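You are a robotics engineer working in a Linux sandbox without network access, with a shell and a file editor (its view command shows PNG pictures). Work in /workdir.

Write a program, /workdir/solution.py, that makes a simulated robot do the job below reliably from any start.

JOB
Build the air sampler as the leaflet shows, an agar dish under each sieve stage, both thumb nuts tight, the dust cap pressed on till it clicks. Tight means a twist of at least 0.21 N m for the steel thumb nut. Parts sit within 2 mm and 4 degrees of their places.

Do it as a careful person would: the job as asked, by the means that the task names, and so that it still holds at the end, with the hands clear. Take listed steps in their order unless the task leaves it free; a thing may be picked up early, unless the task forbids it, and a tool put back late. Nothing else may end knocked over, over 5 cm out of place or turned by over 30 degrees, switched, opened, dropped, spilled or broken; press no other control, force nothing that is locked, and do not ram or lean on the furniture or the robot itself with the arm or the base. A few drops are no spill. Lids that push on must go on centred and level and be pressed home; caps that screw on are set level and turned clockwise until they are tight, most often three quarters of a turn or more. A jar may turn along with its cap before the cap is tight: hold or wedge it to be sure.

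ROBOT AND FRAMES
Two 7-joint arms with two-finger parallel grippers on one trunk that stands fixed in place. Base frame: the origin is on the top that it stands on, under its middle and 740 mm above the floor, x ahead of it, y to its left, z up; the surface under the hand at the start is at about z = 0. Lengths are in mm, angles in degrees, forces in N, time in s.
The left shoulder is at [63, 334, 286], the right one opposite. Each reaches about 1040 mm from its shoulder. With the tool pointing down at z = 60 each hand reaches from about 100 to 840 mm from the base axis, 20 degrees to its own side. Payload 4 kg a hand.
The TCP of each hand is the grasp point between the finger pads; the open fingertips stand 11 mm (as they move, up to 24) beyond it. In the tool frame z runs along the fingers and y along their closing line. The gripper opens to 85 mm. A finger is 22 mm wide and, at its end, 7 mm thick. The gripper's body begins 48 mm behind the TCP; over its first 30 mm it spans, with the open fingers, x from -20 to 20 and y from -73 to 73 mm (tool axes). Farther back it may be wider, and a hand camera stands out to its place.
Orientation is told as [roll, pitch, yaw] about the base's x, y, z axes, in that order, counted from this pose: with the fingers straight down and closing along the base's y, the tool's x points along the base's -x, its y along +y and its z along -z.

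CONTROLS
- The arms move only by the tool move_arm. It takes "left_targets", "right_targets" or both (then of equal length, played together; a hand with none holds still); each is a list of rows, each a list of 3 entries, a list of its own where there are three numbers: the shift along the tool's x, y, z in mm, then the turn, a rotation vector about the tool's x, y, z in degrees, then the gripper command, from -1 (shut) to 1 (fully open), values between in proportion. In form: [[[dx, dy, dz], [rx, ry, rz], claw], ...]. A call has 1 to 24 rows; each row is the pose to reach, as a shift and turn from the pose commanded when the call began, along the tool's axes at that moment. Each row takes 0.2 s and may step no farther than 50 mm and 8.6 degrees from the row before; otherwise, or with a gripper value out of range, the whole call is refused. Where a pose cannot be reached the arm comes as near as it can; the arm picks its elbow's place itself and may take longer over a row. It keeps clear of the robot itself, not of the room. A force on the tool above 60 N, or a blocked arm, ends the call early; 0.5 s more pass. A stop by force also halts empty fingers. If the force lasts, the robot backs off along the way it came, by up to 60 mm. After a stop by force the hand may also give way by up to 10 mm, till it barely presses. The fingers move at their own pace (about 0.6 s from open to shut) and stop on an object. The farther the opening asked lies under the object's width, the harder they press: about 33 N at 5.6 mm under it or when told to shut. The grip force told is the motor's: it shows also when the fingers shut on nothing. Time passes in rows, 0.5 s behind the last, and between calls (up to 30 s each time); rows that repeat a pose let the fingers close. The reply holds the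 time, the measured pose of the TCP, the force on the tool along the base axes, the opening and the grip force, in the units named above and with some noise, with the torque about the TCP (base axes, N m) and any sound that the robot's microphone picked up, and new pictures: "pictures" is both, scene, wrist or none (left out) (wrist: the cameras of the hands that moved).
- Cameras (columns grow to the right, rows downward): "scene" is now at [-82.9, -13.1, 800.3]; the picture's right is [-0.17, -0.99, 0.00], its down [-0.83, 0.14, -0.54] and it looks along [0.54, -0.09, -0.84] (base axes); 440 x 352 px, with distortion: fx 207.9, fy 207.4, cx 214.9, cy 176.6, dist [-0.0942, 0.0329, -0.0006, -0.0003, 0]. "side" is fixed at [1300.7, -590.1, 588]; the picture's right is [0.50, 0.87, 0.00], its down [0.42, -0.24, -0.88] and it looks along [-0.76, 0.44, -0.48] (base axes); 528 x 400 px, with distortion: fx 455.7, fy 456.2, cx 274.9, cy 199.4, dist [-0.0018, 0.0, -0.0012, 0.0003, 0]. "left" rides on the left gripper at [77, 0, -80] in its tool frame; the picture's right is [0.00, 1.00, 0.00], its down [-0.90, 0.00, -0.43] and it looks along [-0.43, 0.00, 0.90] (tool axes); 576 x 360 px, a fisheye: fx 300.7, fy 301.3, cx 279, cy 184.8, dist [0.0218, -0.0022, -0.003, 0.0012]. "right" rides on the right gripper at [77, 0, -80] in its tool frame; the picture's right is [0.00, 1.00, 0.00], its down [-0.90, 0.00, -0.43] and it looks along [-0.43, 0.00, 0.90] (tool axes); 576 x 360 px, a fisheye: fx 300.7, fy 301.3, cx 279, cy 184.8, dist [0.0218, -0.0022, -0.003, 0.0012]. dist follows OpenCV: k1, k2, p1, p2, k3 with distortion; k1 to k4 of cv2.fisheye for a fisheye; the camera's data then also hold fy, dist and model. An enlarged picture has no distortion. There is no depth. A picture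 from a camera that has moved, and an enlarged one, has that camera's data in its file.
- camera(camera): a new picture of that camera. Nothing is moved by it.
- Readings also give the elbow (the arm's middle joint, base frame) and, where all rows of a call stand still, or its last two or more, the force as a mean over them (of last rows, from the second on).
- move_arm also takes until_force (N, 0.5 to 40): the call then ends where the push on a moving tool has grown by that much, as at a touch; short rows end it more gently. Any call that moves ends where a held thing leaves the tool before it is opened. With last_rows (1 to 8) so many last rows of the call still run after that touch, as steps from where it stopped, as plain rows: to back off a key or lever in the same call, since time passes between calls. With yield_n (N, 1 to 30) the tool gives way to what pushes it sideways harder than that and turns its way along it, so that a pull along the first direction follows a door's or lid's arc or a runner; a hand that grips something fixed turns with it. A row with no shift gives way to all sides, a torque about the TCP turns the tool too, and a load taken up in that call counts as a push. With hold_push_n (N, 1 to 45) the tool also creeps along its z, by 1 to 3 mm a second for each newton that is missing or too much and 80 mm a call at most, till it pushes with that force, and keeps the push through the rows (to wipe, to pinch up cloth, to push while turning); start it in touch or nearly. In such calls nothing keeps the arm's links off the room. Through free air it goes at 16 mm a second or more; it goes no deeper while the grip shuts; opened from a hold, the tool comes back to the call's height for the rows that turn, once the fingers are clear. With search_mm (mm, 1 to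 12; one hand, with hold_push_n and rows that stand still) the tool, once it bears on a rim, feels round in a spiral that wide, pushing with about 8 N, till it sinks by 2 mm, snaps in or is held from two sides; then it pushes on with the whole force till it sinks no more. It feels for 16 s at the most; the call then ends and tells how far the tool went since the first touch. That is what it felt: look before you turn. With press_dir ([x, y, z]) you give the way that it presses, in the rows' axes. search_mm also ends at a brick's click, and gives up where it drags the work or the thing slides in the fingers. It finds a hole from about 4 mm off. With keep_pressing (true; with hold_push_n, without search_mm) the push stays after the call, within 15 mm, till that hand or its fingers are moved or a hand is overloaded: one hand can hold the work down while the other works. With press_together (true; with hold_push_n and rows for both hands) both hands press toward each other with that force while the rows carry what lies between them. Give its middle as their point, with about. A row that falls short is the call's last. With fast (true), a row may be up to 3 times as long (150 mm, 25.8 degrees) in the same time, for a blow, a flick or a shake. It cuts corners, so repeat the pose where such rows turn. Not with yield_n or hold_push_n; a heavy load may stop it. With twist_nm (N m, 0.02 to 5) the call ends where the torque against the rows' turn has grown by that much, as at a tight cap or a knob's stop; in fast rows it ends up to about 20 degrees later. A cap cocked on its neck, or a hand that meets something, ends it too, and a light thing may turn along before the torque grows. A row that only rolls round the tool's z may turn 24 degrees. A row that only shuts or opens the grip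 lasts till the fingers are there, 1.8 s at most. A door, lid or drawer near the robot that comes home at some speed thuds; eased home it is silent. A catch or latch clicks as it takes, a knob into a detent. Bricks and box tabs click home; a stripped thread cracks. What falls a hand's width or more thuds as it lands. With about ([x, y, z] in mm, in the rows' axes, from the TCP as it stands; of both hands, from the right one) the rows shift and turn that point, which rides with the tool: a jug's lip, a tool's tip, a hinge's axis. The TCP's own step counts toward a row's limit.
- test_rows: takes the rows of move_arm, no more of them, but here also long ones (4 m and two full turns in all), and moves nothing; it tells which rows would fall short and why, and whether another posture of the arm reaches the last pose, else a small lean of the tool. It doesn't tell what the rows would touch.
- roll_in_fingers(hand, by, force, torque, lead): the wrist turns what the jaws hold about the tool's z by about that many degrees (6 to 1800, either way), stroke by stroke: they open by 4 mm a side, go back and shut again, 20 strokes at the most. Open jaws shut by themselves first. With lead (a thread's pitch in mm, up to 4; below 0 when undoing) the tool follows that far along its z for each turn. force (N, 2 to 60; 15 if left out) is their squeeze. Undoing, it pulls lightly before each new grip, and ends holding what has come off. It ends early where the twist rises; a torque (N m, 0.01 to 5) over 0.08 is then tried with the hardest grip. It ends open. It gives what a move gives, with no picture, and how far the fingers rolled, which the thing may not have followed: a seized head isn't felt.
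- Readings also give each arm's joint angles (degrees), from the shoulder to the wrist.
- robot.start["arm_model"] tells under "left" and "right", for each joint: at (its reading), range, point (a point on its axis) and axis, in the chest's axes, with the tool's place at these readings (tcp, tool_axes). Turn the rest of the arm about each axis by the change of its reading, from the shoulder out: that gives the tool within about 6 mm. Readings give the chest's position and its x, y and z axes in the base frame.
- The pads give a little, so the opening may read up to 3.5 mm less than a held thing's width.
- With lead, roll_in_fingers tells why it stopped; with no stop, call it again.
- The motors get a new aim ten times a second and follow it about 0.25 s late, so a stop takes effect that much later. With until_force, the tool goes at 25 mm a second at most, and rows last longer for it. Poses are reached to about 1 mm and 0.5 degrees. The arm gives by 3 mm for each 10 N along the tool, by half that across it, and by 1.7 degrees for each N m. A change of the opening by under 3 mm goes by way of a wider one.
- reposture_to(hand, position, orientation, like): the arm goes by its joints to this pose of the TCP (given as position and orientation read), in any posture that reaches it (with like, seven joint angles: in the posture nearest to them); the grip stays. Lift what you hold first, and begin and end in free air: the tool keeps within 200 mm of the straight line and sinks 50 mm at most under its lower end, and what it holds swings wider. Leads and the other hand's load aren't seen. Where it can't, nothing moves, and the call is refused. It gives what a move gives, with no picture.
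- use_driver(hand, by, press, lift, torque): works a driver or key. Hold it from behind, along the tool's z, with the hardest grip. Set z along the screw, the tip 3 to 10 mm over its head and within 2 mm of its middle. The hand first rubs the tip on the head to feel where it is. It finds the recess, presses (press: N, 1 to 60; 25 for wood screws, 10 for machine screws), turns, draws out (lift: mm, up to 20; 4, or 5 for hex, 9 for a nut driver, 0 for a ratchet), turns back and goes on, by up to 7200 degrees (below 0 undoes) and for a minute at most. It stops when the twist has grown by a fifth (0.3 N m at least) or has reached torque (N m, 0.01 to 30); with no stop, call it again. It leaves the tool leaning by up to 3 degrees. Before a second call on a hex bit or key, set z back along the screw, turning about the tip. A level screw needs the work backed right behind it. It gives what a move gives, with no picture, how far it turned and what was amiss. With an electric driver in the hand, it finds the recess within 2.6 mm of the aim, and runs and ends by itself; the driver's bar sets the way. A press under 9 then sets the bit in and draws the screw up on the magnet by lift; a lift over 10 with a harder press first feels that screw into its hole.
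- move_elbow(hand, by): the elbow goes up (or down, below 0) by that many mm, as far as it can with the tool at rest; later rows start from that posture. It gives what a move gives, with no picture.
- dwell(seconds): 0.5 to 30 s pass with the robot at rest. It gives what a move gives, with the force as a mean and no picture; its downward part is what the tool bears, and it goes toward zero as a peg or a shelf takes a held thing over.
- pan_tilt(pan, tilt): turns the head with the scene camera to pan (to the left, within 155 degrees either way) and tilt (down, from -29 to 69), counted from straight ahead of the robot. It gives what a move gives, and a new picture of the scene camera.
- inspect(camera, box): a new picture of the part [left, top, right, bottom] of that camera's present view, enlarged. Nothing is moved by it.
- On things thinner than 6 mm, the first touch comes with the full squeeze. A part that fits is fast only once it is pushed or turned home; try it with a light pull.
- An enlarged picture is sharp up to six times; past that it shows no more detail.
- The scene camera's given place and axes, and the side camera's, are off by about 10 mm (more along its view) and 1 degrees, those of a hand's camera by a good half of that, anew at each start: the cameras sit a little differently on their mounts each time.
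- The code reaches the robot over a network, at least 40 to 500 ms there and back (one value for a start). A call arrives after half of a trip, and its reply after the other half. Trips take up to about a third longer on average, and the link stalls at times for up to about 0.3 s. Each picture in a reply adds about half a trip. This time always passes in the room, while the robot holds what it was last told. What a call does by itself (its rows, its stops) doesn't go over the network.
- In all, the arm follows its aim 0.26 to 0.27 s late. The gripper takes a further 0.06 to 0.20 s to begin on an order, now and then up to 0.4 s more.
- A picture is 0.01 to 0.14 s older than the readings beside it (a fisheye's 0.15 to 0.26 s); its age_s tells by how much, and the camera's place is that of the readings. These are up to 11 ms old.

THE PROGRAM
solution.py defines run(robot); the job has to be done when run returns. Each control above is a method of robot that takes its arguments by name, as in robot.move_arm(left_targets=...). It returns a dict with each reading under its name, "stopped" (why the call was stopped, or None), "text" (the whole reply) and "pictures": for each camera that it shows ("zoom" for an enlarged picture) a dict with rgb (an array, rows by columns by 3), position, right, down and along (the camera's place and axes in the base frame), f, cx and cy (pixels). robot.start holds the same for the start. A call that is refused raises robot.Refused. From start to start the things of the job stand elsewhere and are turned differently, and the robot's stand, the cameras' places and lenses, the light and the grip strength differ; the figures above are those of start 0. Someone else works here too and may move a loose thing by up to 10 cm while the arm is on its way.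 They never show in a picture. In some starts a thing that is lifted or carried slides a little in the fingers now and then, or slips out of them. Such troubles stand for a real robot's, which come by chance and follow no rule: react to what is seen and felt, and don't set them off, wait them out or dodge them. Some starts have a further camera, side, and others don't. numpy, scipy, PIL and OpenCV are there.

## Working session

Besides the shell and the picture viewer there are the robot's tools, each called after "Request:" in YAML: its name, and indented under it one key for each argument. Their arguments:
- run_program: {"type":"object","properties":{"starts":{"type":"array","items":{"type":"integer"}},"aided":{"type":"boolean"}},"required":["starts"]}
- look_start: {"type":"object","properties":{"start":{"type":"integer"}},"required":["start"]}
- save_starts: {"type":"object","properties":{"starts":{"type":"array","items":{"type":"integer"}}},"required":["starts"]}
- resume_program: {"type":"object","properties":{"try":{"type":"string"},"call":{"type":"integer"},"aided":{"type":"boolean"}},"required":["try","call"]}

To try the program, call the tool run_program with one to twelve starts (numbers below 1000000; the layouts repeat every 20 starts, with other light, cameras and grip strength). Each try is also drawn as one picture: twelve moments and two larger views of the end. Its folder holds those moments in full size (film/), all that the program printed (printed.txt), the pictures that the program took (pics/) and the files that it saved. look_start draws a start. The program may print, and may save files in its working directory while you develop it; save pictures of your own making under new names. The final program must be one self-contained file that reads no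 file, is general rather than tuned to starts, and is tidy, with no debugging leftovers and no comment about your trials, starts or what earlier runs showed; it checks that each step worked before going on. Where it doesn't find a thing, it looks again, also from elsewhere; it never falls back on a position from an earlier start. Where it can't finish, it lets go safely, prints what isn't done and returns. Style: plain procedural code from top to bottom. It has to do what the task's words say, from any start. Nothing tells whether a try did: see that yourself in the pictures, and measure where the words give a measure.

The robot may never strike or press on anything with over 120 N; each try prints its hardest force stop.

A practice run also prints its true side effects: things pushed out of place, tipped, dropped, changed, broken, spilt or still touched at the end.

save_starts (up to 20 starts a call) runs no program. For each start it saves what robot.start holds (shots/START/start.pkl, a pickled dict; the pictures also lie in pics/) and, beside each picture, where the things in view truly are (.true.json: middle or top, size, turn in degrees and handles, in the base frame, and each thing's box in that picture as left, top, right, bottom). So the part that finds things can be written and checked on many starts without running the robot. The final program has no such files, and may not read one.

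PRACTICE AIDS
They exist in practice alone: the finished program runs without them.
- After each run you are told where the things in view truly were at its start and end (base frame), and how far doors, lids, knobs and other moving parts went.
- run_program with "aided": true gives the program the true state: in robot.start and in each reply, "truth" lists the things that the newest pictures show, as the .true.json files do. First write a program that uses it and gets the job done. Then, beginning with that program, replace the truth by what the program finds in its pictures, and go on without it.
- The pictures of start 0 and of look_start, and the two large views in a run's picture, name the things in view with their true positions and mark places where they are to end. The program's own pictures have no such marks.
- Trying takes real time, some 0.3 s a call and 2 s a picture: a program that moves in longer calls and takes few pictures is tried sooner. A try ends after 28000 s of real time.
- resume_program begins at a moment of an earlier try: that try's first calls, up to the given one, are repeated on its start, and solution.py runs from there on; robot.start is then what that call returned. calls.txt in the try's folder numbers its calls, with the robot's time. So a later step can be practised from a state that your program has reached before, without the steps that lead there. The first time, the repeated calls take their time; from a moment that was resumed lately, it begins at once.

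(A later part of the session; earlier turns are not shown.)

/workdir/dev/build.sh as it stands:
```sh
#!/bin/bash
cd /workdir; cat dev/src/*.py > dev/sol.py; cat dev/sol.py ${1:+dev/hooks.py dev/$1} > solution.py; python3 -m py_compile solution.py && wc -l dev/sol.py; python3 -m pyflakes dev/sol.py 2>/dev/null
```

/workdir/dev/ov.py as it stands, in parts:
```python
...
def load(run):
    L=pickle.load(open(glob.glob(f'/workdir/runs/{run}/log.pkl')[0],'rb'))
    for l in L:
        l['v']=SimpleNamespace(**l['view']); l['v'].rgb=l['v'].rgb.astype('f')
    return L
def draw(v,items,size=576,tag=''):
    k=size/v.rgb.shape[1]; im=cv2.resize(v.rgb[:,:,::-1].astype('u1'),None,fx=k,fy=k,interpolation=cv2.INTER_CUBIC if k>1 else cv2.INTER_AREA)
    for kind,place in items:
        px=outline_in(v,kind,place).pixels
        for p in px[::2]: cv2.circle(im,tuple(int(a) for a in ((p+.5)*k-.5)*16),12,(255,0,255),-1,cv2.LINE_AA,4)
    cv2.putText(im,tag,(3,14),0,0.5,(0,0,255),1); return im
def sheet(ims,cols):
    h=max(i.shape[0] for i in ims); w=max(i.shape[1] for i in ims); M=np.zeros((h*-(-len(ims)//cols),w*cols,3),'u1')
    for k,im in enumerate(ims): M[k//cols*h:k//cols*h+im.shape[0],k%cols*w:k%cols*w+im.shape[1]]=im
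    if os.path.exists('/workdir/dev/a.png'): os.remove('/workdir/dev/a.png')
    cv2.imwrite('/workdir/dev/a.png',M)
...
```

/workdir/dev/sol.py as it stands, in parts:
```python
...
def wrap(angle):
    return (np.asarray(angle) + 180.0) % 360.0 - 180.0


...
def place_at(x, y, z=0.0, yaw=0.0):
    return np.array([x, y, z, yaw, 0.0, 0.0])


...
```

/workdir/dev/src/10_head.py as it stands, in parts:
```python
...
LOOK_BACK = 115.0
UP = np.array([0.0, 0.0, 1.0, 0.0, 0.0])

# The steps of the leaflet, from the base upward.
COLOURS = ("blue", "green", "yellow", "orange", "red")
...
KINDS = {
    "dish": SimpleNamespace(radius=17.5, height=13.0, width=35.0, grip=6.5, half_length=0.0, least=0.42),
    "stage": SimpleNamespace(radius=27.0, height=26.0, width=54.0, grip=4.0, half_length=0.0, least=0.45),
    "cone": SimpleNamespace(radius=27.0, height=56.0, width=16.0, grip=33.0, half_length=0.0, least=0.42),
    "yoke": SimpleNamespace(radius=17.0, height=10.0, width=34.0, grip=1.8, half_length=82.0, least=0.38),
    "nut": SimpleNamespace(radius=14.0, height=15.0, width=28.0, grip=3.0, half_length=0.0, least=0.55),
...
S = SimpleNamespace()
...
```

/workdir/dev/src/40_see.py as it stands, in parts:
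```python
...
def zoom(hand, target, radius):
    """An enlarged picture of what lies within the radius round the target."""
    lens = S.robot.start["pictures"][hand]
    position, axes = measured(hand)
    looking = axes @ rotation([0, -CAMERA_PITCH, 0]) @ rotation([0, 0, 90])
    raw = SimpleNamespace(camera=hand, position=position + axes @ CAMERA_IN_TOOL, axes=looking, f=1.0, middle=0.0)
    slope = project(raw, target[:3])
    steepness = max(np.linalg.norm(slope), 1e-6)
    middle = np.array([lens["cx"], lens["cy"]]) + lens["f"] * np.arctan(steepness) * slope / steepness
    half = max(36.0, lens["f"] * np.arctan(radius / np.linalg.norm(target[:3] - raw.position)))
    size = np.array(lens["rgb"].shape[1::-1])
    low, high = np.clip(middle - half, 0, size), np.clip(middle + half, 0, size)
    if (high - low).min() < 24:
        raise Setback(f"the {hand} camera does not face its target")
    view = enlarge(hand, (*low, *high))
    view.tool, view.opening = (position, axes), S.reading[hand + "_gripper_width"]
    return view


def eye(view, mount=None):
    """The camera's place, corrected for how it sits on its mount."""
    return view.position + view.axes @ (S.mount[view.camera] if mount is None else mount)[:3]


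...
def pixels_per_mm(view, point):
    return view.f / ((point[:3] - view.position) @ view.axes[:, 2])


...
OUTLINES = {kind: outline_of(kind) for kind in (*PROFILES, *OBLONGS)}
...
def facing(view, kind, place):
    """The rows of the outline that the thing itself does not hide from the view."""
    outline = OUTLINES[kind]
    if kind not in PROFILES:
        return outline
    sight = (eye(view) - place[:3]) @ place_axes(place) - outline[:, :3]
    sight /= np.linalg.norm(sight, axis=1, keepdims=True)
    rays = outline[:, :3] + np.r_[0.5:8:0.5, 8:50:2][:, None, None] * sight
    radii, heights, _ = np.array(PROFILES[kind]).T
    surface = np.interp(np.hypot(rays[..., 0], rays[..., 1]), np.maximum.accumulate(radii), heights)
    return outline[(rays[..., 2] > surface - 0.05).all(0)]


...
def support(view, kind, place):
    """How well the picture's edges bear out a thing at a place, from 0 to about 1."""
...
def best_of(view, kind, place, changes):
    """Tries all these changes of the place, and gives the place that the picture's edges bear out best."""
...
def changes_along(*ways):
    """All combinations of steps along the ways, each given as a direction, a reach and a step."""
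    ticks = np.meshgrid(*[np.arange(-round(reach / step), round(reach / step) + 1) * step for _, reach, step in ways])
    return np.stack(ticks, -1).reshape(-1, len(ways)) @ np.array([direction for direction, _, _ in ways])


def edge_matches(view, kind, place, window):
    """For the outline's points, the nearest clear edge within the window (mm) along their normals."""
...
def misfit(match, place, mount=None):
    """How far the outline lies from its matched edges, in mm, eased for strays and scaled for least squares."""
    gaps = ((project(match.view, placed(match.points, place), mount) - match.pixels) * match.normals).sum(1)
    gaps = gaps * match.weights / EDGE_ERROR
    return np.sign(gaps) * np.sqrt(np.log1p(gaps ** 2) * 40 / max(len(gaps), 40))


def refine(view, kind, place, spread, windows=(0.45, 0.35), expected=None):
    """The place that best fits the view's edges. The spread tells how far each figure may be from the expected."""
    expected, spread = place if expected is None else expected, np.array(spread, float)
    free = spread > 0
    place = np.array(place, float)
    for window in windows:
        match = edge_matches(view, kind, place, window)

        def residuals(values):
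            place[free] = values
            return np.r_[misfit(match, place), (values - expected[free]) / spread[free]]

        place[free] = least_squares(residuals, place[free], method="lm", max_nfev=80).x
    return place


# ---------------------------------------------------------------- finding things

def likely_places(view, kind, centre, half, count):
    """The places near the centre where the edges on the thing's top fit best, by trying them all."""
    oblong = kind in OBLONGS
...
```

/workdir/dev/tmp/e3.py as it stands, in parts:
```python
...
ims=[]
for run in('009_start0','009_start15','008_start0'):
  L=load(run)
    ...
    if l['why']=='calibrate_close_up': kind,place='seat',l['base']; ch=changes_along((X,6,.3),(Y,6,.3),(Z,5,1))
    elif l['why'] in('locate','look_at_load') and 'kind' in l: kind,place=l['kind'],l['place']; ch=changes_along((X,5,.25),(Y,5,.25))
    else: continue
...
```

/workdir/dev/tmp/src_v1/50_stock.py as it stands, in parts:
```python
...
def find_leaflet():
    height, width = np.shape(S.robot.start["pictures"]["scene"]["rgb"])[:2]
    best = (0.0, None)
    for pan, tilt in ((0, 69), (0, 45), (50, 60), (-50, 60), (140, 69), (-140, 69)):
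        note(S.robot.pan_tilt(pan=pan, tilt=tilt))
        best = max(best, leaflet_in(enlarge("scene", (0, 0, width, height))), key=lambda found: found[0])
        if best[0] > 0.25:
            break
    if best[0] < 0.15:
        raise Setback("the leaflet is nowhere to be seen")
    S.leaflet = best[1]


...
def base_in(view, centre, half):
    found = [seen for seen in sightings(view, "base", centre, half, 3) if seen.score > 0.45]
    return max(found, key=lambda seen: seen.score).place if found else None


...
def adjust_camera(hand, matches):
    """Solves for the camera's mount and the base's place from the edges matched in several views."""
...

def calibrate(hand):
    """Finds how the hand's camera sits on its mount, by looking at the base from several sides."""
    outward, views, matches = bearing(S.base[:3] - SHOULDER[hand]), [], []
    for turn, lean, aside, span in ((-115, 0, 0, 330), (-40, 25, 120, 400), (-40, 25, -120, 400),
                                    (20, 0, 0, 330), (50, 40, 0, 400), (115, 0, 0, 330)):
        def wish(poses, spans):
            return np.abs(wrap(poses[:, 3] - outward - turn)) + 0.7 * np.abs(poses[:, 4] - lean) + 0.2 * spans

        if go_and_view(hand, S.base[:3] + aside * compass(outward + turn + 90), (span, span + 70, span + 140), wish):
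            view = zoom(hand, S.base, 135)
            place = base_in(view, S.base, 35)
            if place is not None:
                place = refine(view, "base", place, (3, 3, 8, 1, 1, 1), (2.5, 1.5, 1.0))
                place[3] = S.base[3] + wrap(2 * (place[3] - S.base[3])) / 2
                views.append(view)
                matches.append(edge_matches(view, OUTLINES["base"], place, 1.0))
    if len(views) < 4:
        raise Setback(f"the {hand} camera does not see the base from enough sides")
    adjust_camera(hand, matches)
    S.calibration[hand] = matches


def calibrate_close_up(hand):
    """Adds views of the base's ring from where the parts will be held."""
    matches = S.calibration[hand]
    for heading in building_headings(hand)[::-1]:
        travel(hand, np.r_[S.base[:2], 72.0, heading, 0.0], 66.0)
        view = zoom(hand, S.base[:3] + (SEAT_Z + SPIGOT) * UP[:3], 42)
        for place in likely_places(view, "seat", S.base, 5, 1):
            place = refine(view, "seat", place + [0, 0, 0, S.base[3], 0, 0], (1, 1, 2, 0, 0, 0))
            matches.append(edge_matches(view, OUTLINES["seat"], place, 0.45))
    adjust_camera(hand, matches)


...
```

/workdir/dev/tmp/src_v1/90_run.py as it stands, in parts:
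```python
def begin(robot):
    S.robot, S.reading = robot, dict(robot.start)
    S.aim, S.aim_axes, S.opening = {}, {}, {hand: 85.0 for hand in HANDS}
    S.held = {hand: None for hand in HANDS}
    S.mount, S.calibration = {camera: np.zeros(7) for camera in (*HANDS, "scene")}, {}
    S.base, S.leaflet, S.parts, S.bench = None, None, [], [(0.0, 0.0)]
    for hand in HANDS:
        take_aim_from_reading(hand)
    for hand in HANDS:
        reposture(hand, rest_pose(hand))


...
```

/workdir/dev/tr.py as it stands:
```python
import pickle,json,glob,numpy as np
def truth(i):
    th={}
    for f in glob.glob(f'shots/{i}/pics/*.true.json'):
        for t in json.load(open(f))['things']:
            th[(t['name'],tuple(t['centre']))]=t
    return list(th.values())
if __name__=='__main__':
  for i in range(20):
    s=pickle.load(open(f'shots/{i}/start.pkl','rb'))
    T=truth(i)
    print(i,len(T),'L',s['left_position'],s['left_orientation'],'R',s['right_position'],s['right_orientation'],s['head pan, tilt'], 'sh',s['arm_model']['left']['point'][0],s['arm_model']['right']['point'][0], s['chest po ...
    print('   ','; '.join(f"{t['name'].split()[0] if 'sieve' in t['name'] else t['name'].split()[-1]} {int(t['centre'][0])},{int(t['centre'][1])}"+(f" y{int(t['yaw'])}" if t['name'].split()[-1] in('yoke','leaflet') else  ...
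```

View /workdir/dev/a.png

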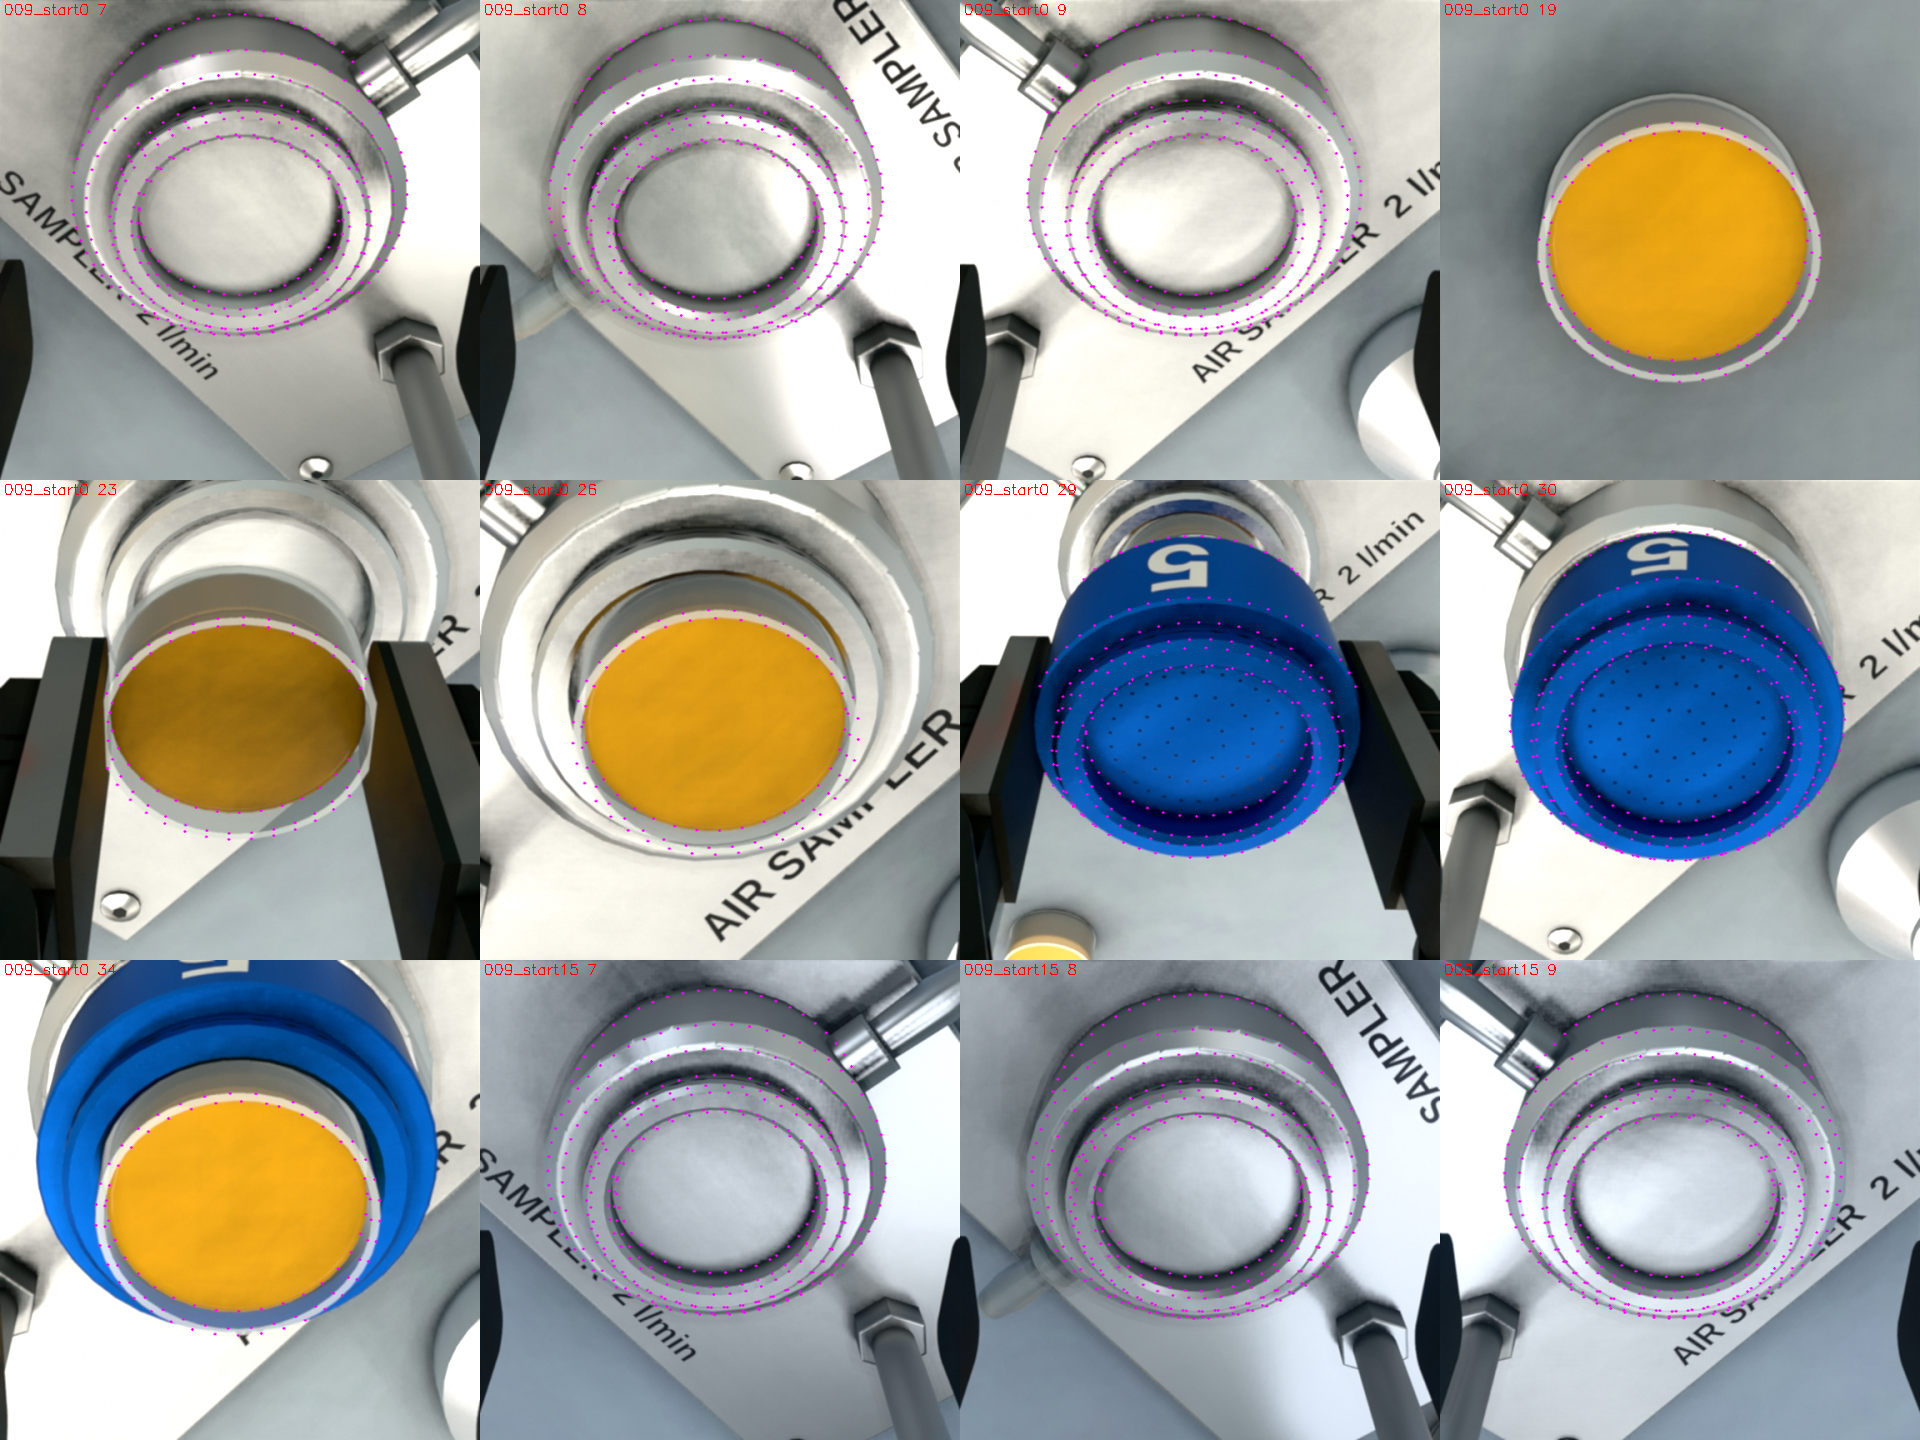

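```bash
cd /workdir; sed -i 's/np.maximum.accumulate(radii), heights)/np.minimum.accumulate(radii[::-1])[::-1], heights)/' dev/src/40_see.py; sed -i 's/edge_matches(view, OUTLINES\["base"\]/edge_matches(view, "base"/' dev/src/50_stock.py; dev/build.sh; cut -c1-150 runs/009_start15/printed.txt | grep -E "calib|base"; cat > dev/tmp/e4.py <<'E'
import sys; sys.path.insert(0,'/workdir/dev')
from ov import *
X,Y,Z=np.eye(6)[:3]
ims=[]
for run in('009_start0','009_start15'):
  L=load(run); S.mount['right']=np.zeros(7); S.base=L[1]['base']; M=[]
  for l in L:
    if l['why']=='calibrate':
        view=l['v']; place = base_in(view, S.base, 35)
        if place is None: print('none'); continue
        place = refine(view, "base", place, (3, 3, 8, 1, 1, 1), (2.5, 1.5, 1.0))
        place[3] = S.base[3] + wrap(2 * (place[3] - S.base[3])) / 2
        M.append(edge_matches(view,'base',place,1.0)); print('  ',place,round(support(view,'base',place),2))
        if run.endswith('15'): ims.append(draw(view,[('base',place)],576))
  adjust_camera('right',M); print(run,S.mount['right'],S.base[:4])
  for l in L:
    if l['why']=='calibrate_close_up':
        view=l['v']; p=best_of(view,'seat',S.base,changes_along((X,7,.35),(Y,7,.35),(Z,9,1.5)))
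        p=best_of(view,'seat',p,changes_along((X,2,.25),(Y,2,.25),(Z,2,.5)))
        p=refine(view,'seat',p,(1,1,2,0,0,0)); print('  ',(p-S.base)[:3],round(support(view,'seat',p),2)); M.append(edge_matches(view,'seat',p,0.4))
  adjust_camera('right',M); print(run,S.mount['right'],S.base[:4],[round(float((misfit(m,S.base)**2).sum()),1) for m in M])
  for i,l in enumerate(L):
    if l['why'] in('locate','look_at_load') and 'kind' in l:
        v,kind=l['v'],l['kind']; p=best_of(v,kind,l['place'],changes_along((X,7,.3),(Y,7,.3),(Z,6,1)));p=refine(v,kind,p,(2,2,3,0,0,0))
        print('   ',i,l['why'],kind,p[:3],'tool',(p[:3]-v.tool[0])@v.tool[1],round(support(v,kind,p),2))
sheet(ims,3)
E
python3 dev/tmp/e4.py | cut -c1-260
```

```text
1329 dev/sol.py
#6 t22 base [ 463.   -190.54    0.     -0.74]
#20 t58 calib right 6 [-5.32  3.08 -1.24 -0.06 -0.28 -0.85  1.72] [ 450.36 -185.29   -0.26    0.18]
#27 t78 calib2 right 9 [-5.41  5.82 -3.46  0.35 -0.26 -0.82  2.13] [ 450.56 -185.29    0.24    0.19]
   [ 541.45 -182.55    5.42   -0.39   -0.17    0.75] 0.79
   [ 540.24 -192.38    4.44   -0.68    0.69    0.15] 0.77
   [ 543.75 -192.78    2.63   -0.77   -1.17    0.34] 0.77
   [ 553.64 -194.02    4.04   -0.55    0.09    0.35] 0.76
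   [ 556.32 -194.88    3.49   -0.8    -0.95   -0.02] 0.76
   [ 557.14 -180.04    4.21   -0.32    1.24   -1.16] 0.78
009_start0 [-5.82 -1.89  4.41  0.23 -0.52 -0.84  0.08] [ 549.9  -185.83   -0.46    0.12]
   [0.26 0.46 1.67] 0.66
   [ 0.18 -0.35  1.78] 0.64
   [ 0.02 -0.35  1.2 ] 0.66
009_start0 [-6.24 -2.87  6.65  0.08 -0.47 -0.8  -0.47] [ 549.93 -185.82   -0.47    0.1 ] [15.3, 50.7, 28.5, 28.6, 14.7, 36.3, 22.6, 18.7, 14.4]
    19 locate dish [ 704.17 -190.87    0.45] tool [-3.39  1.77 63.69] 0.85
    20 look_at_load dish [ 475.03 -351.29   24.28] tool [-4.16  0.85 29.42] 0.75
    22 locate dish [ 475.48 -350.24    0.2 ] tool [ 1.59 -0.87 62.2 ] 0.86
    23 look_at_load dish [ 547.28 -183.9    45.81] tool [-1.09  0.66 29.48] 0.71
    24 look_at_load dish [ 550.03 -185.67   47.47] tool [-1.24  0.66 29.93] 0.7
    25 look_at_load dish [ 550.28 -183.78   47.92] tool [-1.48  0.73 29.97] 0.69
    26 locate dish [ 550.47 -186.21   29.74] tool [-0.42  1.04 65.96] 0.76
    28 locate stage [ 382.22 -169.51   -0.5 ] tool [-3.46 -0.22 58.41] 0.71
    29 look_at_load stage [ 547.68 -187.5    56.55] tool [ 0.53  0.27 24.55] 0.59
    30 locate stage [ 550.41 -186.23   29.56] tool [ 2.09  0.22 60.33] 0.65
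    32 locate dish [ 375.82 -269.8    -0.19] tool [-0.56 -0.84 64.99] 0.86
    33 look_at_load dish [ 550.36 -187.58   69.21] tool [-1.22  0.43 29.39] 0.74
    34 locate dish [ 551.04 -184.97   51.05] tool [-0.7   0.83 62.95] 0.79
   [ 443.33 -190.09    2.46   -0.36   -0.19    0.86] 0.65
   [ 450.32 -194.31    3.63   -0.67   -0.21   -0.67] 0.65
   [ 453.11 -192.65    1.47   -0.71    0.2    -0.3 ] 0.6
   [ 458.99 -186.52    3.24   -0.57    0.77   -0.46] 0.79
   [ 458.59 -185.5     6.79   -0.77   -0.3    -0.27] 0.78
   [ 451.39 -176.11    3.58   -0.27    1.87   -0.92] 0.79
009_start15 [-4.96  3.   -1.14 -0.07 -0.34 -0.88  1.75] [ 450.37 -185.28   -0.24    0.19]
   [-1.06  0.15  6.93] 0.64
   [ 0.63 -1.    7.11] 0.62
   [0.29 0.24 6.81] 0.67
009_start15 [-4.77 -0.28  9.73 -0.61 -0.4  -0.86 -1.14] [ 450.07 -185.56    0.08    0.18] [12.5, 28.4, 76.6, 38.5, 24.1, 34.4, 12.3, 14.8, 13.9]
    17 locate dish [365.   -89.13   0.12] tool [ 1.72 -0.52 63.38] 0.81
    18 look_at_load dish [ 454.37 -182.87   47.08] tool [ 3.74  0.65 29.32] 0.68
    19 look_at_load dish [ 454.   -182.29   46.51] tool [ 3.55  0.75 29.29] 0.67
    20 look_at_load dish [ 454.47 -182.     47.18] tool [ 3.61  0.7  29.55] 0.66
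    21 look_at_load dish [ 454.15 -182.04   47.97] tool [ 3.8   0.72 28.82] 0.67
    22 look_at_load dish [ 451.15 -183.99   45.41] tool [ 1.29  0.6  31.47] 0.52
```

View /workdir/dev/a.png

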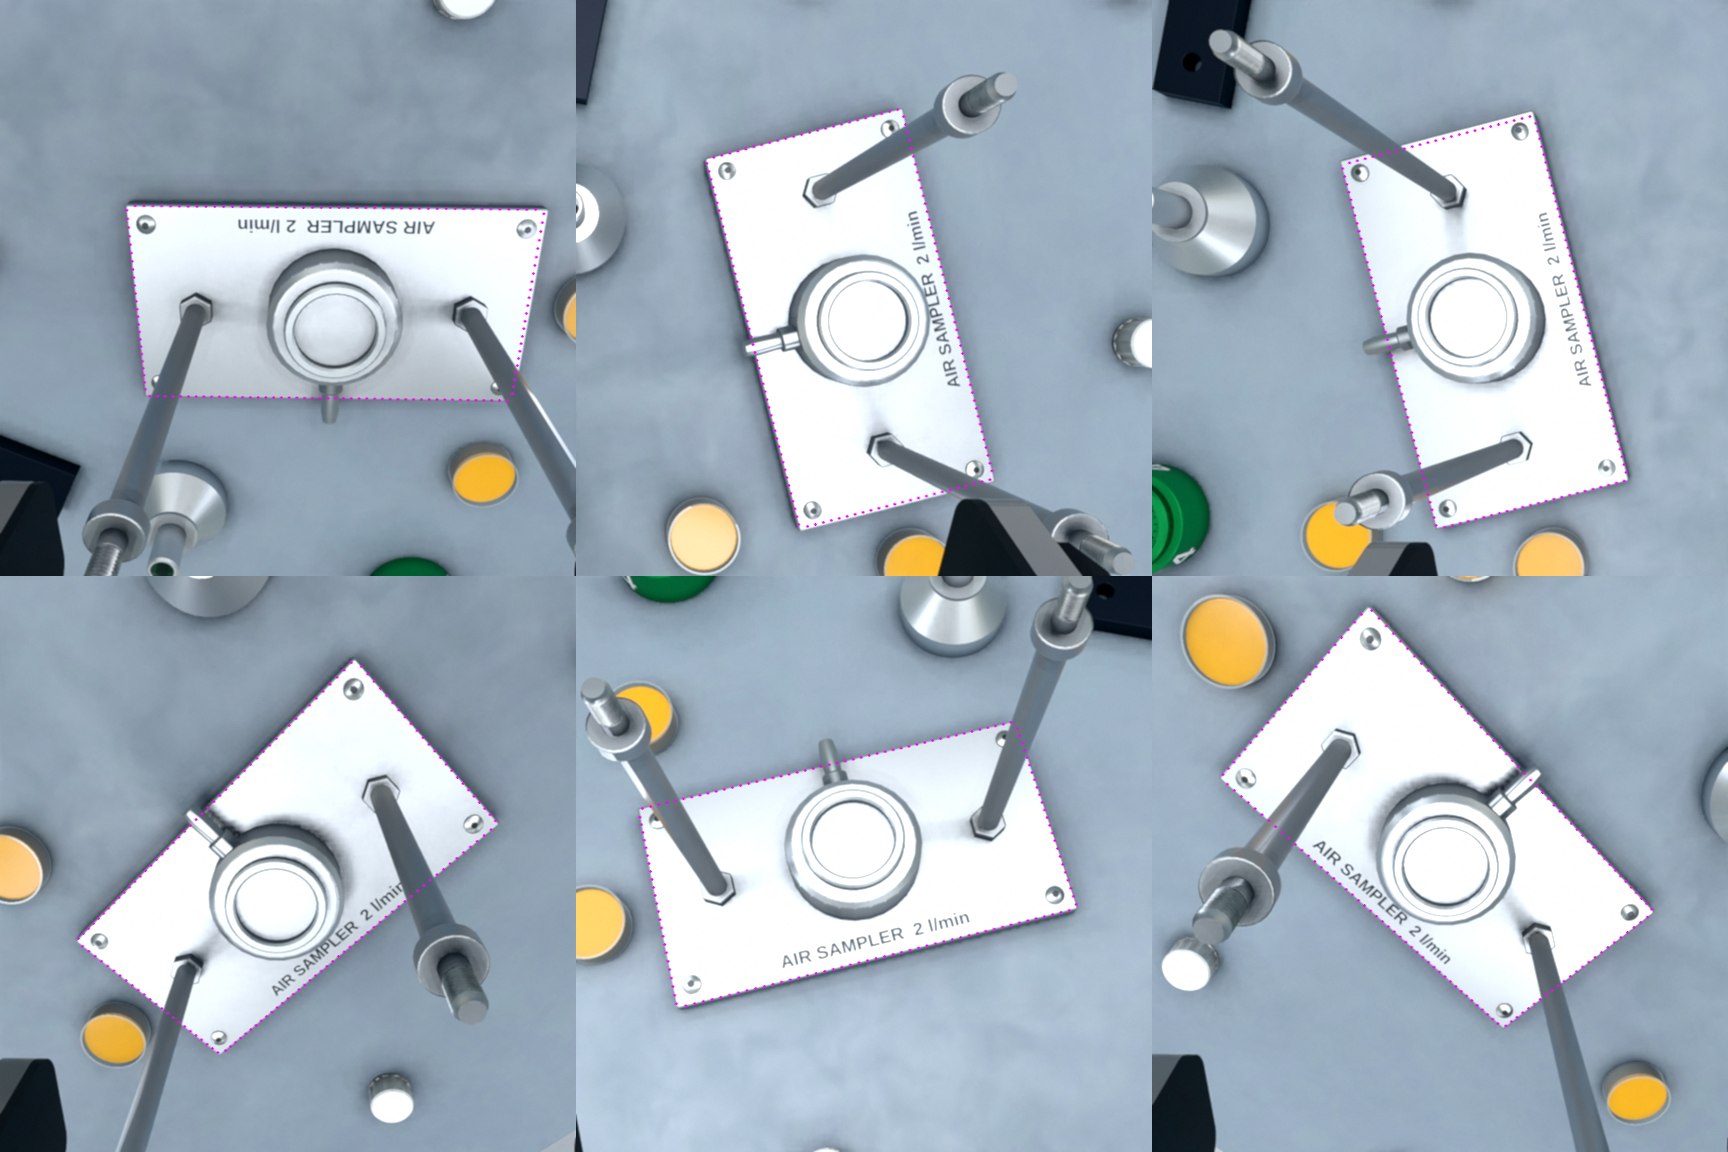

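```bash
cd /workdir/dev; python3 - <<'E'
import re
s=open('src/10_head.py').read()
s=s.replace('grip=6.5, half_length=0.0, least=0.42','grip=6.5, half_length=0.0, least=0.55').replace('grip=4.0, half_length=0.0, least=0.45','grip=4.0, half_length=0.0, least=0.42').replace('half_length=82.0, least=0.38','half_length=82.0, least=0.45').replace('width=16.0, grip=33.0, half_length=0.0, least=0.42','width=16.0, grip=33.0, half_length=0.0, least=0.45')
s=s.replace('''UP = np.array([0.0, 0.0, 1.0, 0.0, 0.0])
''','''UP = np.array([0.0, 0.0, 1.0, 0.0, 0.0])
ALONG_X, ALONG_Y, ALONG_Z, ABOUT_Z, ABOUT_X, ABOUT_Y = np.eye(6)
''')
open('src/10_head.py','w').write(s)

s=open('src/40_see.py').read()
s=s.replace('lens = S.robot.start["pictures"][hand]','lens = S.lens[hand]')
s=s.replace('''

# ---------------------------------------------------------------- finding things
''','''

def towards_eye(view, place):
    """The change of a place that raises it by 1 mm and leaves it where it is in the picture."""
    sight = eye(view) - place[:3]
    return np.r_[sight / sight[2], 0.0, 0.0, 0.0]


def fit(view, kind, place, reach, rise=0.0, turn=0.0, tip=None):
    """The place of a thing that may be off by so much sideways, in height, in yaw, and tipped as given."""
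    scale = pixels_per_mm(view, place)
    step, size = max(0.25, 1.0 / scale), np.abs(OUTLINES[kind][:, 0]).max()
    depth_step = 1.5 * step * (eye(view)[2] - place[2]) / size
    for share, coarseness in ((1.0, 1.4), (0.2, 1.0)):
        ways = [(ALONG_X, max(share * reach, 3 * step), coarseness * step), (ALONG_Y, max(share * reach, 3 * step), coarseness * step)]
        if rise:
            ways.append((towards_eye(view, place), max(share * rise, depth_step / 2), coarseness * depth_step / 2))
        if turn:
            ways.append((ABOUT_Z, share * turn, np.degrees(coarseness * step / size)))
        if tip is not None:
            ways.append((tip, 15.0 * share, np.degrees(2 * coarseness * step / size)))
        place = best_of(view, kind, place, changes_along(*ways))
    spread = np.array([1.0, 1.0, 2.0 * (rise > 0), 1.0 * (turn > 0)] + [2.0 * (tip is not None)] * 2)
    return refine(view, kind, place, spread * max(1.0, 2 / scale * 3), (1.8 * step, 1.4 * step))


# ---------------------------------------------------------------- finding things
''')
s=s.replace("def refine(view, kind, place, spread, windows=(0.45, 0.35), expected=None):","def refine(view, kind, place, spread, windows):")
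s=s.replace('''    expected, spread = place if expected is None else expected, np.array(spread, float)
''','''    expected, spread = place, np.array(spread, float)
''').replace("The spread tells how far each figure may be from the expected.","The spread tells how far each figure may stray.")
open('src/40_see.py','w').write(s)

s=open('src/50_stock.py').read()
s=s.replace('''                place = refine(view, "base", place, (3, 3, 8, 1, 1, 1), (2.5, 1.5, 1.0))
''','''                place = refine(view, "base", fit(view, "base", place, 4.0, 14.0, 1.5), (3, 3, 8, 1, 1, 1), (1.5, 1.0))
''')
s=s.replace('''        for place in likely_places(view, "seat", S.base, 5, 1):
            place = refine(view, "seat", place + [0, 0, 0, S.base[3], 0, 0], (1, 1, 2, 0, 0, 0))
            matches.append(edge_matches(view, OUTLINES["seat"], place, 0.45))
''','''        place = fit(view, "seat", S.base, 6.0, 9.0)
        if support(view, "seat", place) > 0.4:
            matches.append(edge_matches(view, "seat", place, 0.4))
''')
open('src/50_stock.py','w').write(s)
s=open('src/90_run.py').read()
s=s.replace('''    S.aim, S.aim_axes''','''    S.lens = robot.start["pictures"]
    S.aim, S.aim_axes''')
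open('src/90_run.py','w').write(s)
E
sed -i 's/np.shape(S.robot.start\["pictures"\]\["scene"\]\["rgb"\])/np.shape(S.lens["scene"]["rgb"])/' src/50_stock.py; ./build.sh; cd ..; cat > dev/tmp/e4.py <<'E'
import sys; sys.path.insert(0,'/workdir/dev')
from ov import *
ims=[]
for run in('009_start0','009_start15'):
  L=load(run); S.mount['right']=np.zeros(7); S.base=L[1]['base']; M=[]
  for l in L:
    if l['why']=='calibrate':
        view=l['v']; place = base_in(view, S.base, 35)
        if place is None: print('none'); continue
        t=time.time(); place = refine(view, "base", fit(view, "base", place, 4.0, 14.0, 1.5), (3, 3, 8, 1, 1, 1), (1.5, 1.0))
        place[3] = S.base[3] + wrap(2 * (place[3] - S.base[3])) / 2
        M.append(edge_matches(view,'base',place,1.0)); print('  ',place,round(support(view,'base',place),2),round(time.time()-t,2))
  adjust_camera('right',M); print(run,S.mount['right'],S.base[:4],[round(float((misfit(m,S.base)**2).sum()),1) for m in M])
  for l in L:
    if l['why']=='calibrate_close_up':
        view=l['v']; t=time.time(); p=fit(view, "seat", S.base, 6.0, 9.0)
        print('  ',(p-S.base)[:3],round(support(view,'seat',p),2),round(time.time()-t,2)); M.append(edge_matches(view,'seat',p,0.4))
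  adjust_camera('right',M); print(run,S.mount['right'],S.base[:4],[round(float((misfit(m,S.base)**2).sum()),1) for m in M])
  for i,l in enumerate(L):
    if l['why'] in('locate','look_at_load') and 'kind' in l:
        v,kind=l['v'],l['kind']; t=time.time(); y=v.tool[1][:,1]
        p=fit(v,kind,l['place'],6,6,0,np.r_[-np.cross(np.radians(y),[0,0,KINDS[kind].height]),0,y[:2]] if l['why']=='look_at_load' else None)
        print('   ',i,l['why'],kind,p,'tool',(p[:3]-v.tool[0])@v.tool[1],round(support(v,kind,p),2),round(time.time()-t,2))
E
python3 dev/tmp/e4.py | cut -c1-260
```

```text
1355 dev/sol.py
   [ 541.45 -182.57    5.43   -0.41   -0.15    0.74] 0.79 0.55
   [ 540.24 -192.37    4.45   -0.67    0.7     0.14] 0.77 0.46
   [ 543.75 -192.78    2.63   -0.77   -1.16    0.34] 0.77 0.61
   [ 553.65 -194.02    4.05   -0.55    0.1     0.35] 0.76 0.71
   [ 556.32 -194.89    3.51   -0.8    -0.96   -0.01] 0.76 0.66
   [ 556.95 -178.54    7.12   -0.81   -0.07    0.39] 0.69 0.76
009_start0 [-6.05 -1.76  3.95  0.24 -0.51 -0.85  0.25] [ 549.87 -185.68   -0.72    0.12] [18.8, 43.5, 30.3, 28.1, 14.2, 47.6]
   [0.19 0.17 2.08] 0.66 0.55
   [ 0.34 -0.36  2.26] 0.64 0.45
   [-0.07 -0.36  1.68] 0.66 0.47
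009_start0 [-6.28 -2.99  6.8   0.06 -0.47 -0.82 -0.46] [ 549.91 -185.75   -0.62    0.11] [18.3, 46.9, 29.1, 30.7, 14.8, 61.7, 16.3, 22.3, 15.5]
    19 locate dish [ 704.16 -190.83    0.27    0.      0.      0.  ] tool [-3.39  1.72 63.87] 0.85 0.27
    20 look_at_load dish [ 475.35 -351.27   24.43  -42.59    0.14    0.  ] tool [-3.82  0.82 29.32] 0.77 2.2
    22 locate dish [ 475.48 -350.2     0.03    0.      0.      0.  ] tool [ 1.59 -0.91 62.37] 0.85 0.23
    23 look_at_load dish [ 547.39 -183.75   45.79   40.2     0.22    0.18] tool [-0.92  0.62 29.5 ] 0.71 2.15
    24 look_at_load dish [ 550.07 -185.57   47.38   40.1    -0.29    0.68] tool [-1.14  0.62 30.02] 0.7 2.18
    25 look_at_load dish [ 550.39 -183.63   47.9    40.11    0.21    0.57] tool [-1.3   0.68 30.  ] 0.7 2.03
    26 locate dish [ 550.45 -186.17   29.6     0.      0.      0.  ] tool [-0.41  0.99 66.1 ] 0.76 0.24
    28 locate stage [ 382.21 -169.46   -0.65    0.      0.      0.  ] tool [-3.44 -0.27 58.56] 0.71 0.44
    29 look_at_load stage [ 547.62 -187.55   56.32   -0.     -0.22   -0.04] tool [ 0.45  0.26 24.78] 0.6 6.47
    30 locate stage [ 550.39 -186.2    29.38    0.      0.      0.  ] tool [ 2.09  0.17 60.51] 0.65 0.45
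    32 locate dish [ 375.82 -269.75   -0.35    0.      0.      0.  ] tool [-0.55 -0.89 65.15] 0.85 0.21
    33 look_at_load dish [ 550.47 -187.43   69.2    30.      0.13    0.37] tool [-1.03  0.38 29.4 ] 0.74 1.95
    34 locate dish [ 551.01 -184.94   50.88   29.5     0.      0.  ] tool [-0.7   0.79 63.12] 0.79 0.21
   [ 442.73 -190.97    4.69   -0.38   -1.07    0.8 ] 0.8 0.48
   [ 449.85 -193.48    6.18   -0.65    0.83   -0.71] 0.79 0.43
   [ 453.51 -193.67    5.07   -0.76   -1.4    -0.48] 0.77 0.39
   [ 459.   -186.52    3.25   -0.56    0.79   -0.46] 0.79 0.62
   [ 458.6  -185.51    6.81   -0.76   -0.3    -0.25] 0.78 0.38
   [ 451.13 -176.8     0.55   -0.35   -0.13   -0.5 ] 0.63 0.61
009_start15 [-5.16  1.66  1.01 -0.29 -0.31 -0.88  1.25] [ 450.24 -185.31   -0.42    0.2 ] [25.8, 44.9, 36.5, 24.9, 25.4, 31.4]
   [-1.13  0.21  5.51] 0.65 0.41
   [ 0.97 -1.    5.77] 0.63 0.45
   [0.47 0.45 5.38] 0.67 0.4
009_start15 [-4.84 -0.23  9.25 -0.6  -0.38 -0.94 -0.93] [ 450.07 -185.57    0.15    0.27] [16.1, 29.4, 73.3, 39.9, 29.2, 35.6, 12.2, 15.7, 13.1]
    17 locate dish [364.99 -89.09   0.27   0.     0.     0.  ] tool [ 1.77 -0.54 63.23] 0.81 0.22
    18 look_at_load dish [ 454.21 -182.96   47.04  -39.4    -0.22   -0.4 ] tool [ 3.56  0.62 29.36] 0.69 1.89
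    19 look_at_load dish [ 453.53 -182.65   46.06  -39.91   -0.19   -0.34] tool [ 2.96  0.71 29.74] 0.7 1.73
    20 look_at_load dish [ 454.23 -182.07   47.11  -39.89   -0.94    0.68] tool [ 3.4   0.59 29.62] 0.69 1.68
    21 look_at_load dish [ 453.56 -182.45   47.38  -39.82   -0.39   -0.37] tool [ 3.08  0.64 29.41] 0.69 1.55
    22 look_at_load dish [ 452.77 -182.5    47.47  -39.9    -1.34    0.55] tool [ 3.43  0.52 29.35] 0.7 1.49
```

```bash
cd /workdir; cat > dev/tmp/e5.py <<'E'
import sys; sys.path.insert(0,'/workdir/dev')
from ov import *
def adj(matches,mode):
    hand='right'
    expected = np.r_[np.zeros(7), S.base[:2], 0.0, S.base[3],0,0]
    spread = np.array([8, 8, 8, 1, 1, 1, 1, 30, 30, 0.3, 5,.5 if mode else 1e-3,1 if mode>1 else 1e-3])
    def residuals(values):
        gaps=[]
        for m in matches:
            m2=SimpleNamespace(**vars(m))
            if abs(m.points[:,0]).max()>90:
                P=m.points.copy(); P[:,0]+=values[11]*np.sign(P[:,0])*(abs(P[:,0])>94.9); P[:,1]+=values[11]*np.sign(P[:,1])*(abs(P[:,1])>49.9); P[:,2]+=values[12]; m2.points=P
            gaps.append(misfit(m2, place_at(*values[7:11]), values[:7]))
        adj.r=[round(float((g**2).sum())) for g in gaps]
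        return np.concatenate(gaps + [(values - expected) / spread])
    def rough(values):
        return np.sign(residuals(values)) * np.sqrt(np.expm1(np.minimum(residuals(values) ** 2, 50)))
    values = np.r_[S.mount[hand], S.base[:4],0,0]
    for function in (rough, residuals):
        values = least_squares(function, values, x_scale=spread, max_nfev=40).x
    S.mount[hand], S.base = values[:7], place_at(*values[7:11]); print('   ',values,adj.r)
for mode in(0,1,2):
 for run in('009_start0','009_start15'):
  L=load(run); S.mount['right']=np.zeros(7); S.base=L[1]['base']; M=[]; print(run,mode)
  for l in L:
    if l['why']=='calibrate':
        view=l['v']; place = base_in(view, S.base, 35)
        place = refine(view, "base", place, (3, 3, 8, 1, 1, 1), (2.5,1.5, 1.0))
        place[3] = S.base[3] + wrap(2 * (place[3] - S.base[3])) / 2
        M.append(edge_matches(view,'base',place,1.0))
  adj(M,mode)
  for w in(2.5,1.2): M=[edge_matches(m.view,'base',S.base,w) for m in M]; adj(M,mode)
  for l in L:
    if l['why']=='calibrate_close_up':
        view=l['v']; p=fit(view, "seat", S.base, 6.0, 9.0)
        M.append(edge_matches(view,'seat',p,0.4))
  print('    dz',(p-S.base)[2]); adj(M,mode)
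  for i,l in enumerate(L):
    if l['why'] in('locate','look_at_load') and 'kind' in l and i<21:
        v,kind=l['v'],l['kind']; p=fit(v,kind,l['place'],6,6)
        print('      ',i,l['why'],kind,p[:3],'tool',(p[:3]-v.tool[0])@v.tool[1],round(support(v,kind,p),2))
E
python3 dev/tmp/e5.py | cut -c1-260
```

```text
009_start0 0
    [  -5.82   -1.89    4.41    0.23   -0.52   -0.84    0.08  549.9  -185.83   -0.46    0.11   -0.     -0.  ] [16, 43, 29, 28, 13, 28]
    [  -5.82   -1.91    4.55    0.22   -0.52   -0.85    0.05  549.89 -185.83   -0.47    0.12   -0.     -0.  ] [16, 44, 31, 29, 14, 28]
    [  -5.81   -1.84    4.39    0.24   -0.52   -0.85    0.08  549.89 -185.83   -0.45    0.12   -0.     -0.  ] [16, 43, 30, 28, 13, 28]
    dz 1.2252954674657723
    [  -6.24   -2.87    6.63    0.08   -0.47   -0.8    -0.47  549.93 -185.82   -0.47    0.09   -0.     -0.  ] [15, 52, 29, 28, 15, 37, 23, 19, 15]
       19 locate dish [ 704.16 -190.88    0.44] tool [-3.39  1.77 63.69] 0.85
       20 look_at_load dish [ 475.02 -351.29   24.29] tool [-4.16  0.85 29.42] 0.75
009_start15 0
    [  -4.96    3.     -1.14   -0.07   -0.34   -0.88    1.75  450.37 -185.28   -0.24    0.19   -0.     -0.  ] [9, 49, 38, 26, 14, 36]
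    [  -5.3     0.13    5.15   -0.53   -0.29   -0.88    0.23  450.07 -185.38   -0.24    0.22   -0.     -0.  ] [21, 39, 40, 26, 40, 34]
    [  -5.38    0.21    5.12   -0.51   -0.28   -0.88    0.24  450.06 -185.39   -0.22    0.22   -0.     -0.  ] [20, 36, 39, 25, 41, 34]
    dz 2.5270760391841067
    [  -4.85   -0.24    9.25   -0.6    -0.38   -0.93   -0.93  450.07 -185.56    0.13    0.26   -0.     -0.  ] [17, 27, 76, 39, 29, 34, 12, 16, 13]
       17 locate dish [364.99 -89.08   0.28] tool [ 1.77 -0.54 63.22] 0.81
       18 look_at_load dish [ 454.4  -182.82   47.27] tool [ 3.8   0.64 29.13] 0.69
       19 look_at_load dish [ 454.12 -182.19   46.81] tool [ 3.7   0.75 28.99] 0.66
       20 look_at_load dish [ 454.5  -181.96   47.36] tool [ 3.66  0.68 29.36] 0.66
009_start0 1
    [  -5.68   -2.09    7.32    0.21   -0.55   -0.82   -0.23  549.91 -185.85   -0.66    0.09   -0.47   -0.  ] [7, 9, 7, 19, 17, 12]
    [  -5.68   -2.15    7.46    0.21   -0.55   -0.82   -0.27  549.91 -185.85   -0.66    0.09   -0.46   -0.  ] [7, 10, 8, 21, 19, 14]
    [  -5.69   -2.18    7.51    0.2    -0.55   -0.82   -0.28  549.91 -185.85   -0.66    0.09   -0.47   -0.  ] [8, 9, 7, 20, 17, 13]
    dz -0.9592914400495646
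    [  -6.19   -3.06    6.89    0.07   -0.48   -0.8    -0.09  549.92 -185.82   -0.99    0.08   -0.42   -0.  ] [11, 13, 8, 26, 12, 14, 22, 16, 20]
       19 locate dish [ 704.11 -190.94   -0.37] tool [-3.59  1.78 64.49] 0.85
       20 look_at_load dish [ 474.93 -351.3    23.5 ] tool [-4.36  0.87 30.19] 0.74
009_start15 1
    [  -4.87    0.88    8.1    -0.38   -0.37   -0.75   -0.07  450.23 -185.29   -0.5     0.05   -0.54   -0.  ] [8, 10, 4, 17, 26, 18]
    [  -5.22    0.14    8.77   -0.5    -0.31   -0.82   -0.14  450.22 -185.32   -0.67    0.14   -0.53   -0.  ] [16, 11, 8, 27, 23, 18]
    [  -5.26    0.21    8.93   -0.49   -0.31   -0.82   -0.18  450.21 -185.33   -0.61    0.14   -0.54   -0.  ] [16, 11, 8, 26, 23, 18]
    dz -0.02718529393519009
    [  -4.94   -0.63    8.98   -0.62   -0.34   -0.84   -0.19  450.09 -185.48   -0.61    0.14   -0.52   -0.  ] [13, 15, 9, 17, 30, 41, 19, 18, 16]
       17 locate dish [364.97 -89.11  -0.55] tool [ 1.74 -0.55 64.04] 0.81
       18 look_at_load dish [ 454.38 -182.76   46.57] tool [ 3.82  0.58 29.83] 0.69
       19 look_at_load dish [ 454.06 -182.14   46.06] tool [ 3.69  0.67 29.74] 0.66
       20 look_at_load dish [ 454.51 -181.88   46.71] tool [ 3.73  0.63 30.02] 0.66
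009_start0 2
    [  -5.6    -2.76    7.45    0.12   -0.56   -0.82   -0.18  549.92 -185.83   -0.08    0.09   -0.47   -0.94] [8, 10, 7, 19, 14, 11]
    [  -5.6    -2.81    7.63    0.11   -0.56   -0.82   -0.23  549.92 -185.83   -0.09    0.09   -0.47   -0.95] [8, 11, 8, 21, 15, 12]
    [  -5.61   -2.87    7.68    0.1    -0.56   -0.82   -0.24  549.92 -185.82   -0.09    0.09   -0.47   -0.95] [9, 9, 8, 20, 15, 11]
    dz -1.852622636511324
    [  -6.2    -2.65    5.82    0.13   -0.48   -0.8     0.19  549.94 -185.8    -0.34    0.08   -0.41   -0.75] [12, 14, 11, 26, 13, 15, 19, 17, 20]
       19 locate dish [ 704.05 -190.98    0.24] tool [-3.57  1.77 63.88] 0.85
       20 look_at_load dish [ 474.85 -351.29   24.19] tool [-4.35  0.86 29.49] 0.74
009_start15 2
    [  -4.84    0.12    8.39   -0.49   -0.37   -0.75   -0.07  450.23 -185.27   -0.07    0.04   -0.55   -0.76] [10, 9, 4, 18, 23, 17]
    [  -5.13   -0.45    8.86   -0.58   -0.33   -0.82   -0.09  450.22 -185.3    -0.08    0.13   -0.54   -0.88] [17, 12, 8, 27, 20, 18]
    [  -4.67   -0.4     7.51   -0.57   -0.41   -0.81    0.3   450.22 -185.29   -0.08    0.11   -0.53   -0.86] [19, 17, 7, 24, 18, 15]
    dz 0.047414301209642656
    [  -4.9    -0.25    7.9    -0.56   -0.35   -0.82    0.13  450.1  -185.48   -0.      0.14   -0.52   -0.64] [15, 16, 8, 18, 29, 35, 19, 19, 16]
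       17 locate dish [364.98 -89.1    0.04] tool [ 1.75 -0.55 63.45] 0.81
       18 look_at_load dish [ 454.41 -182.75   47.26] tool [ 3.85  0.59 29.14] 0.7
       19 look_at_load dish [ 454.11 -182.13   46.77] tool [ 3.73  0.69 29.03] 0.66
       20 look_at_load dish [ 454.51 -181.89   47.35] tool [ 3.72  0.64 29.37] 0.66
```

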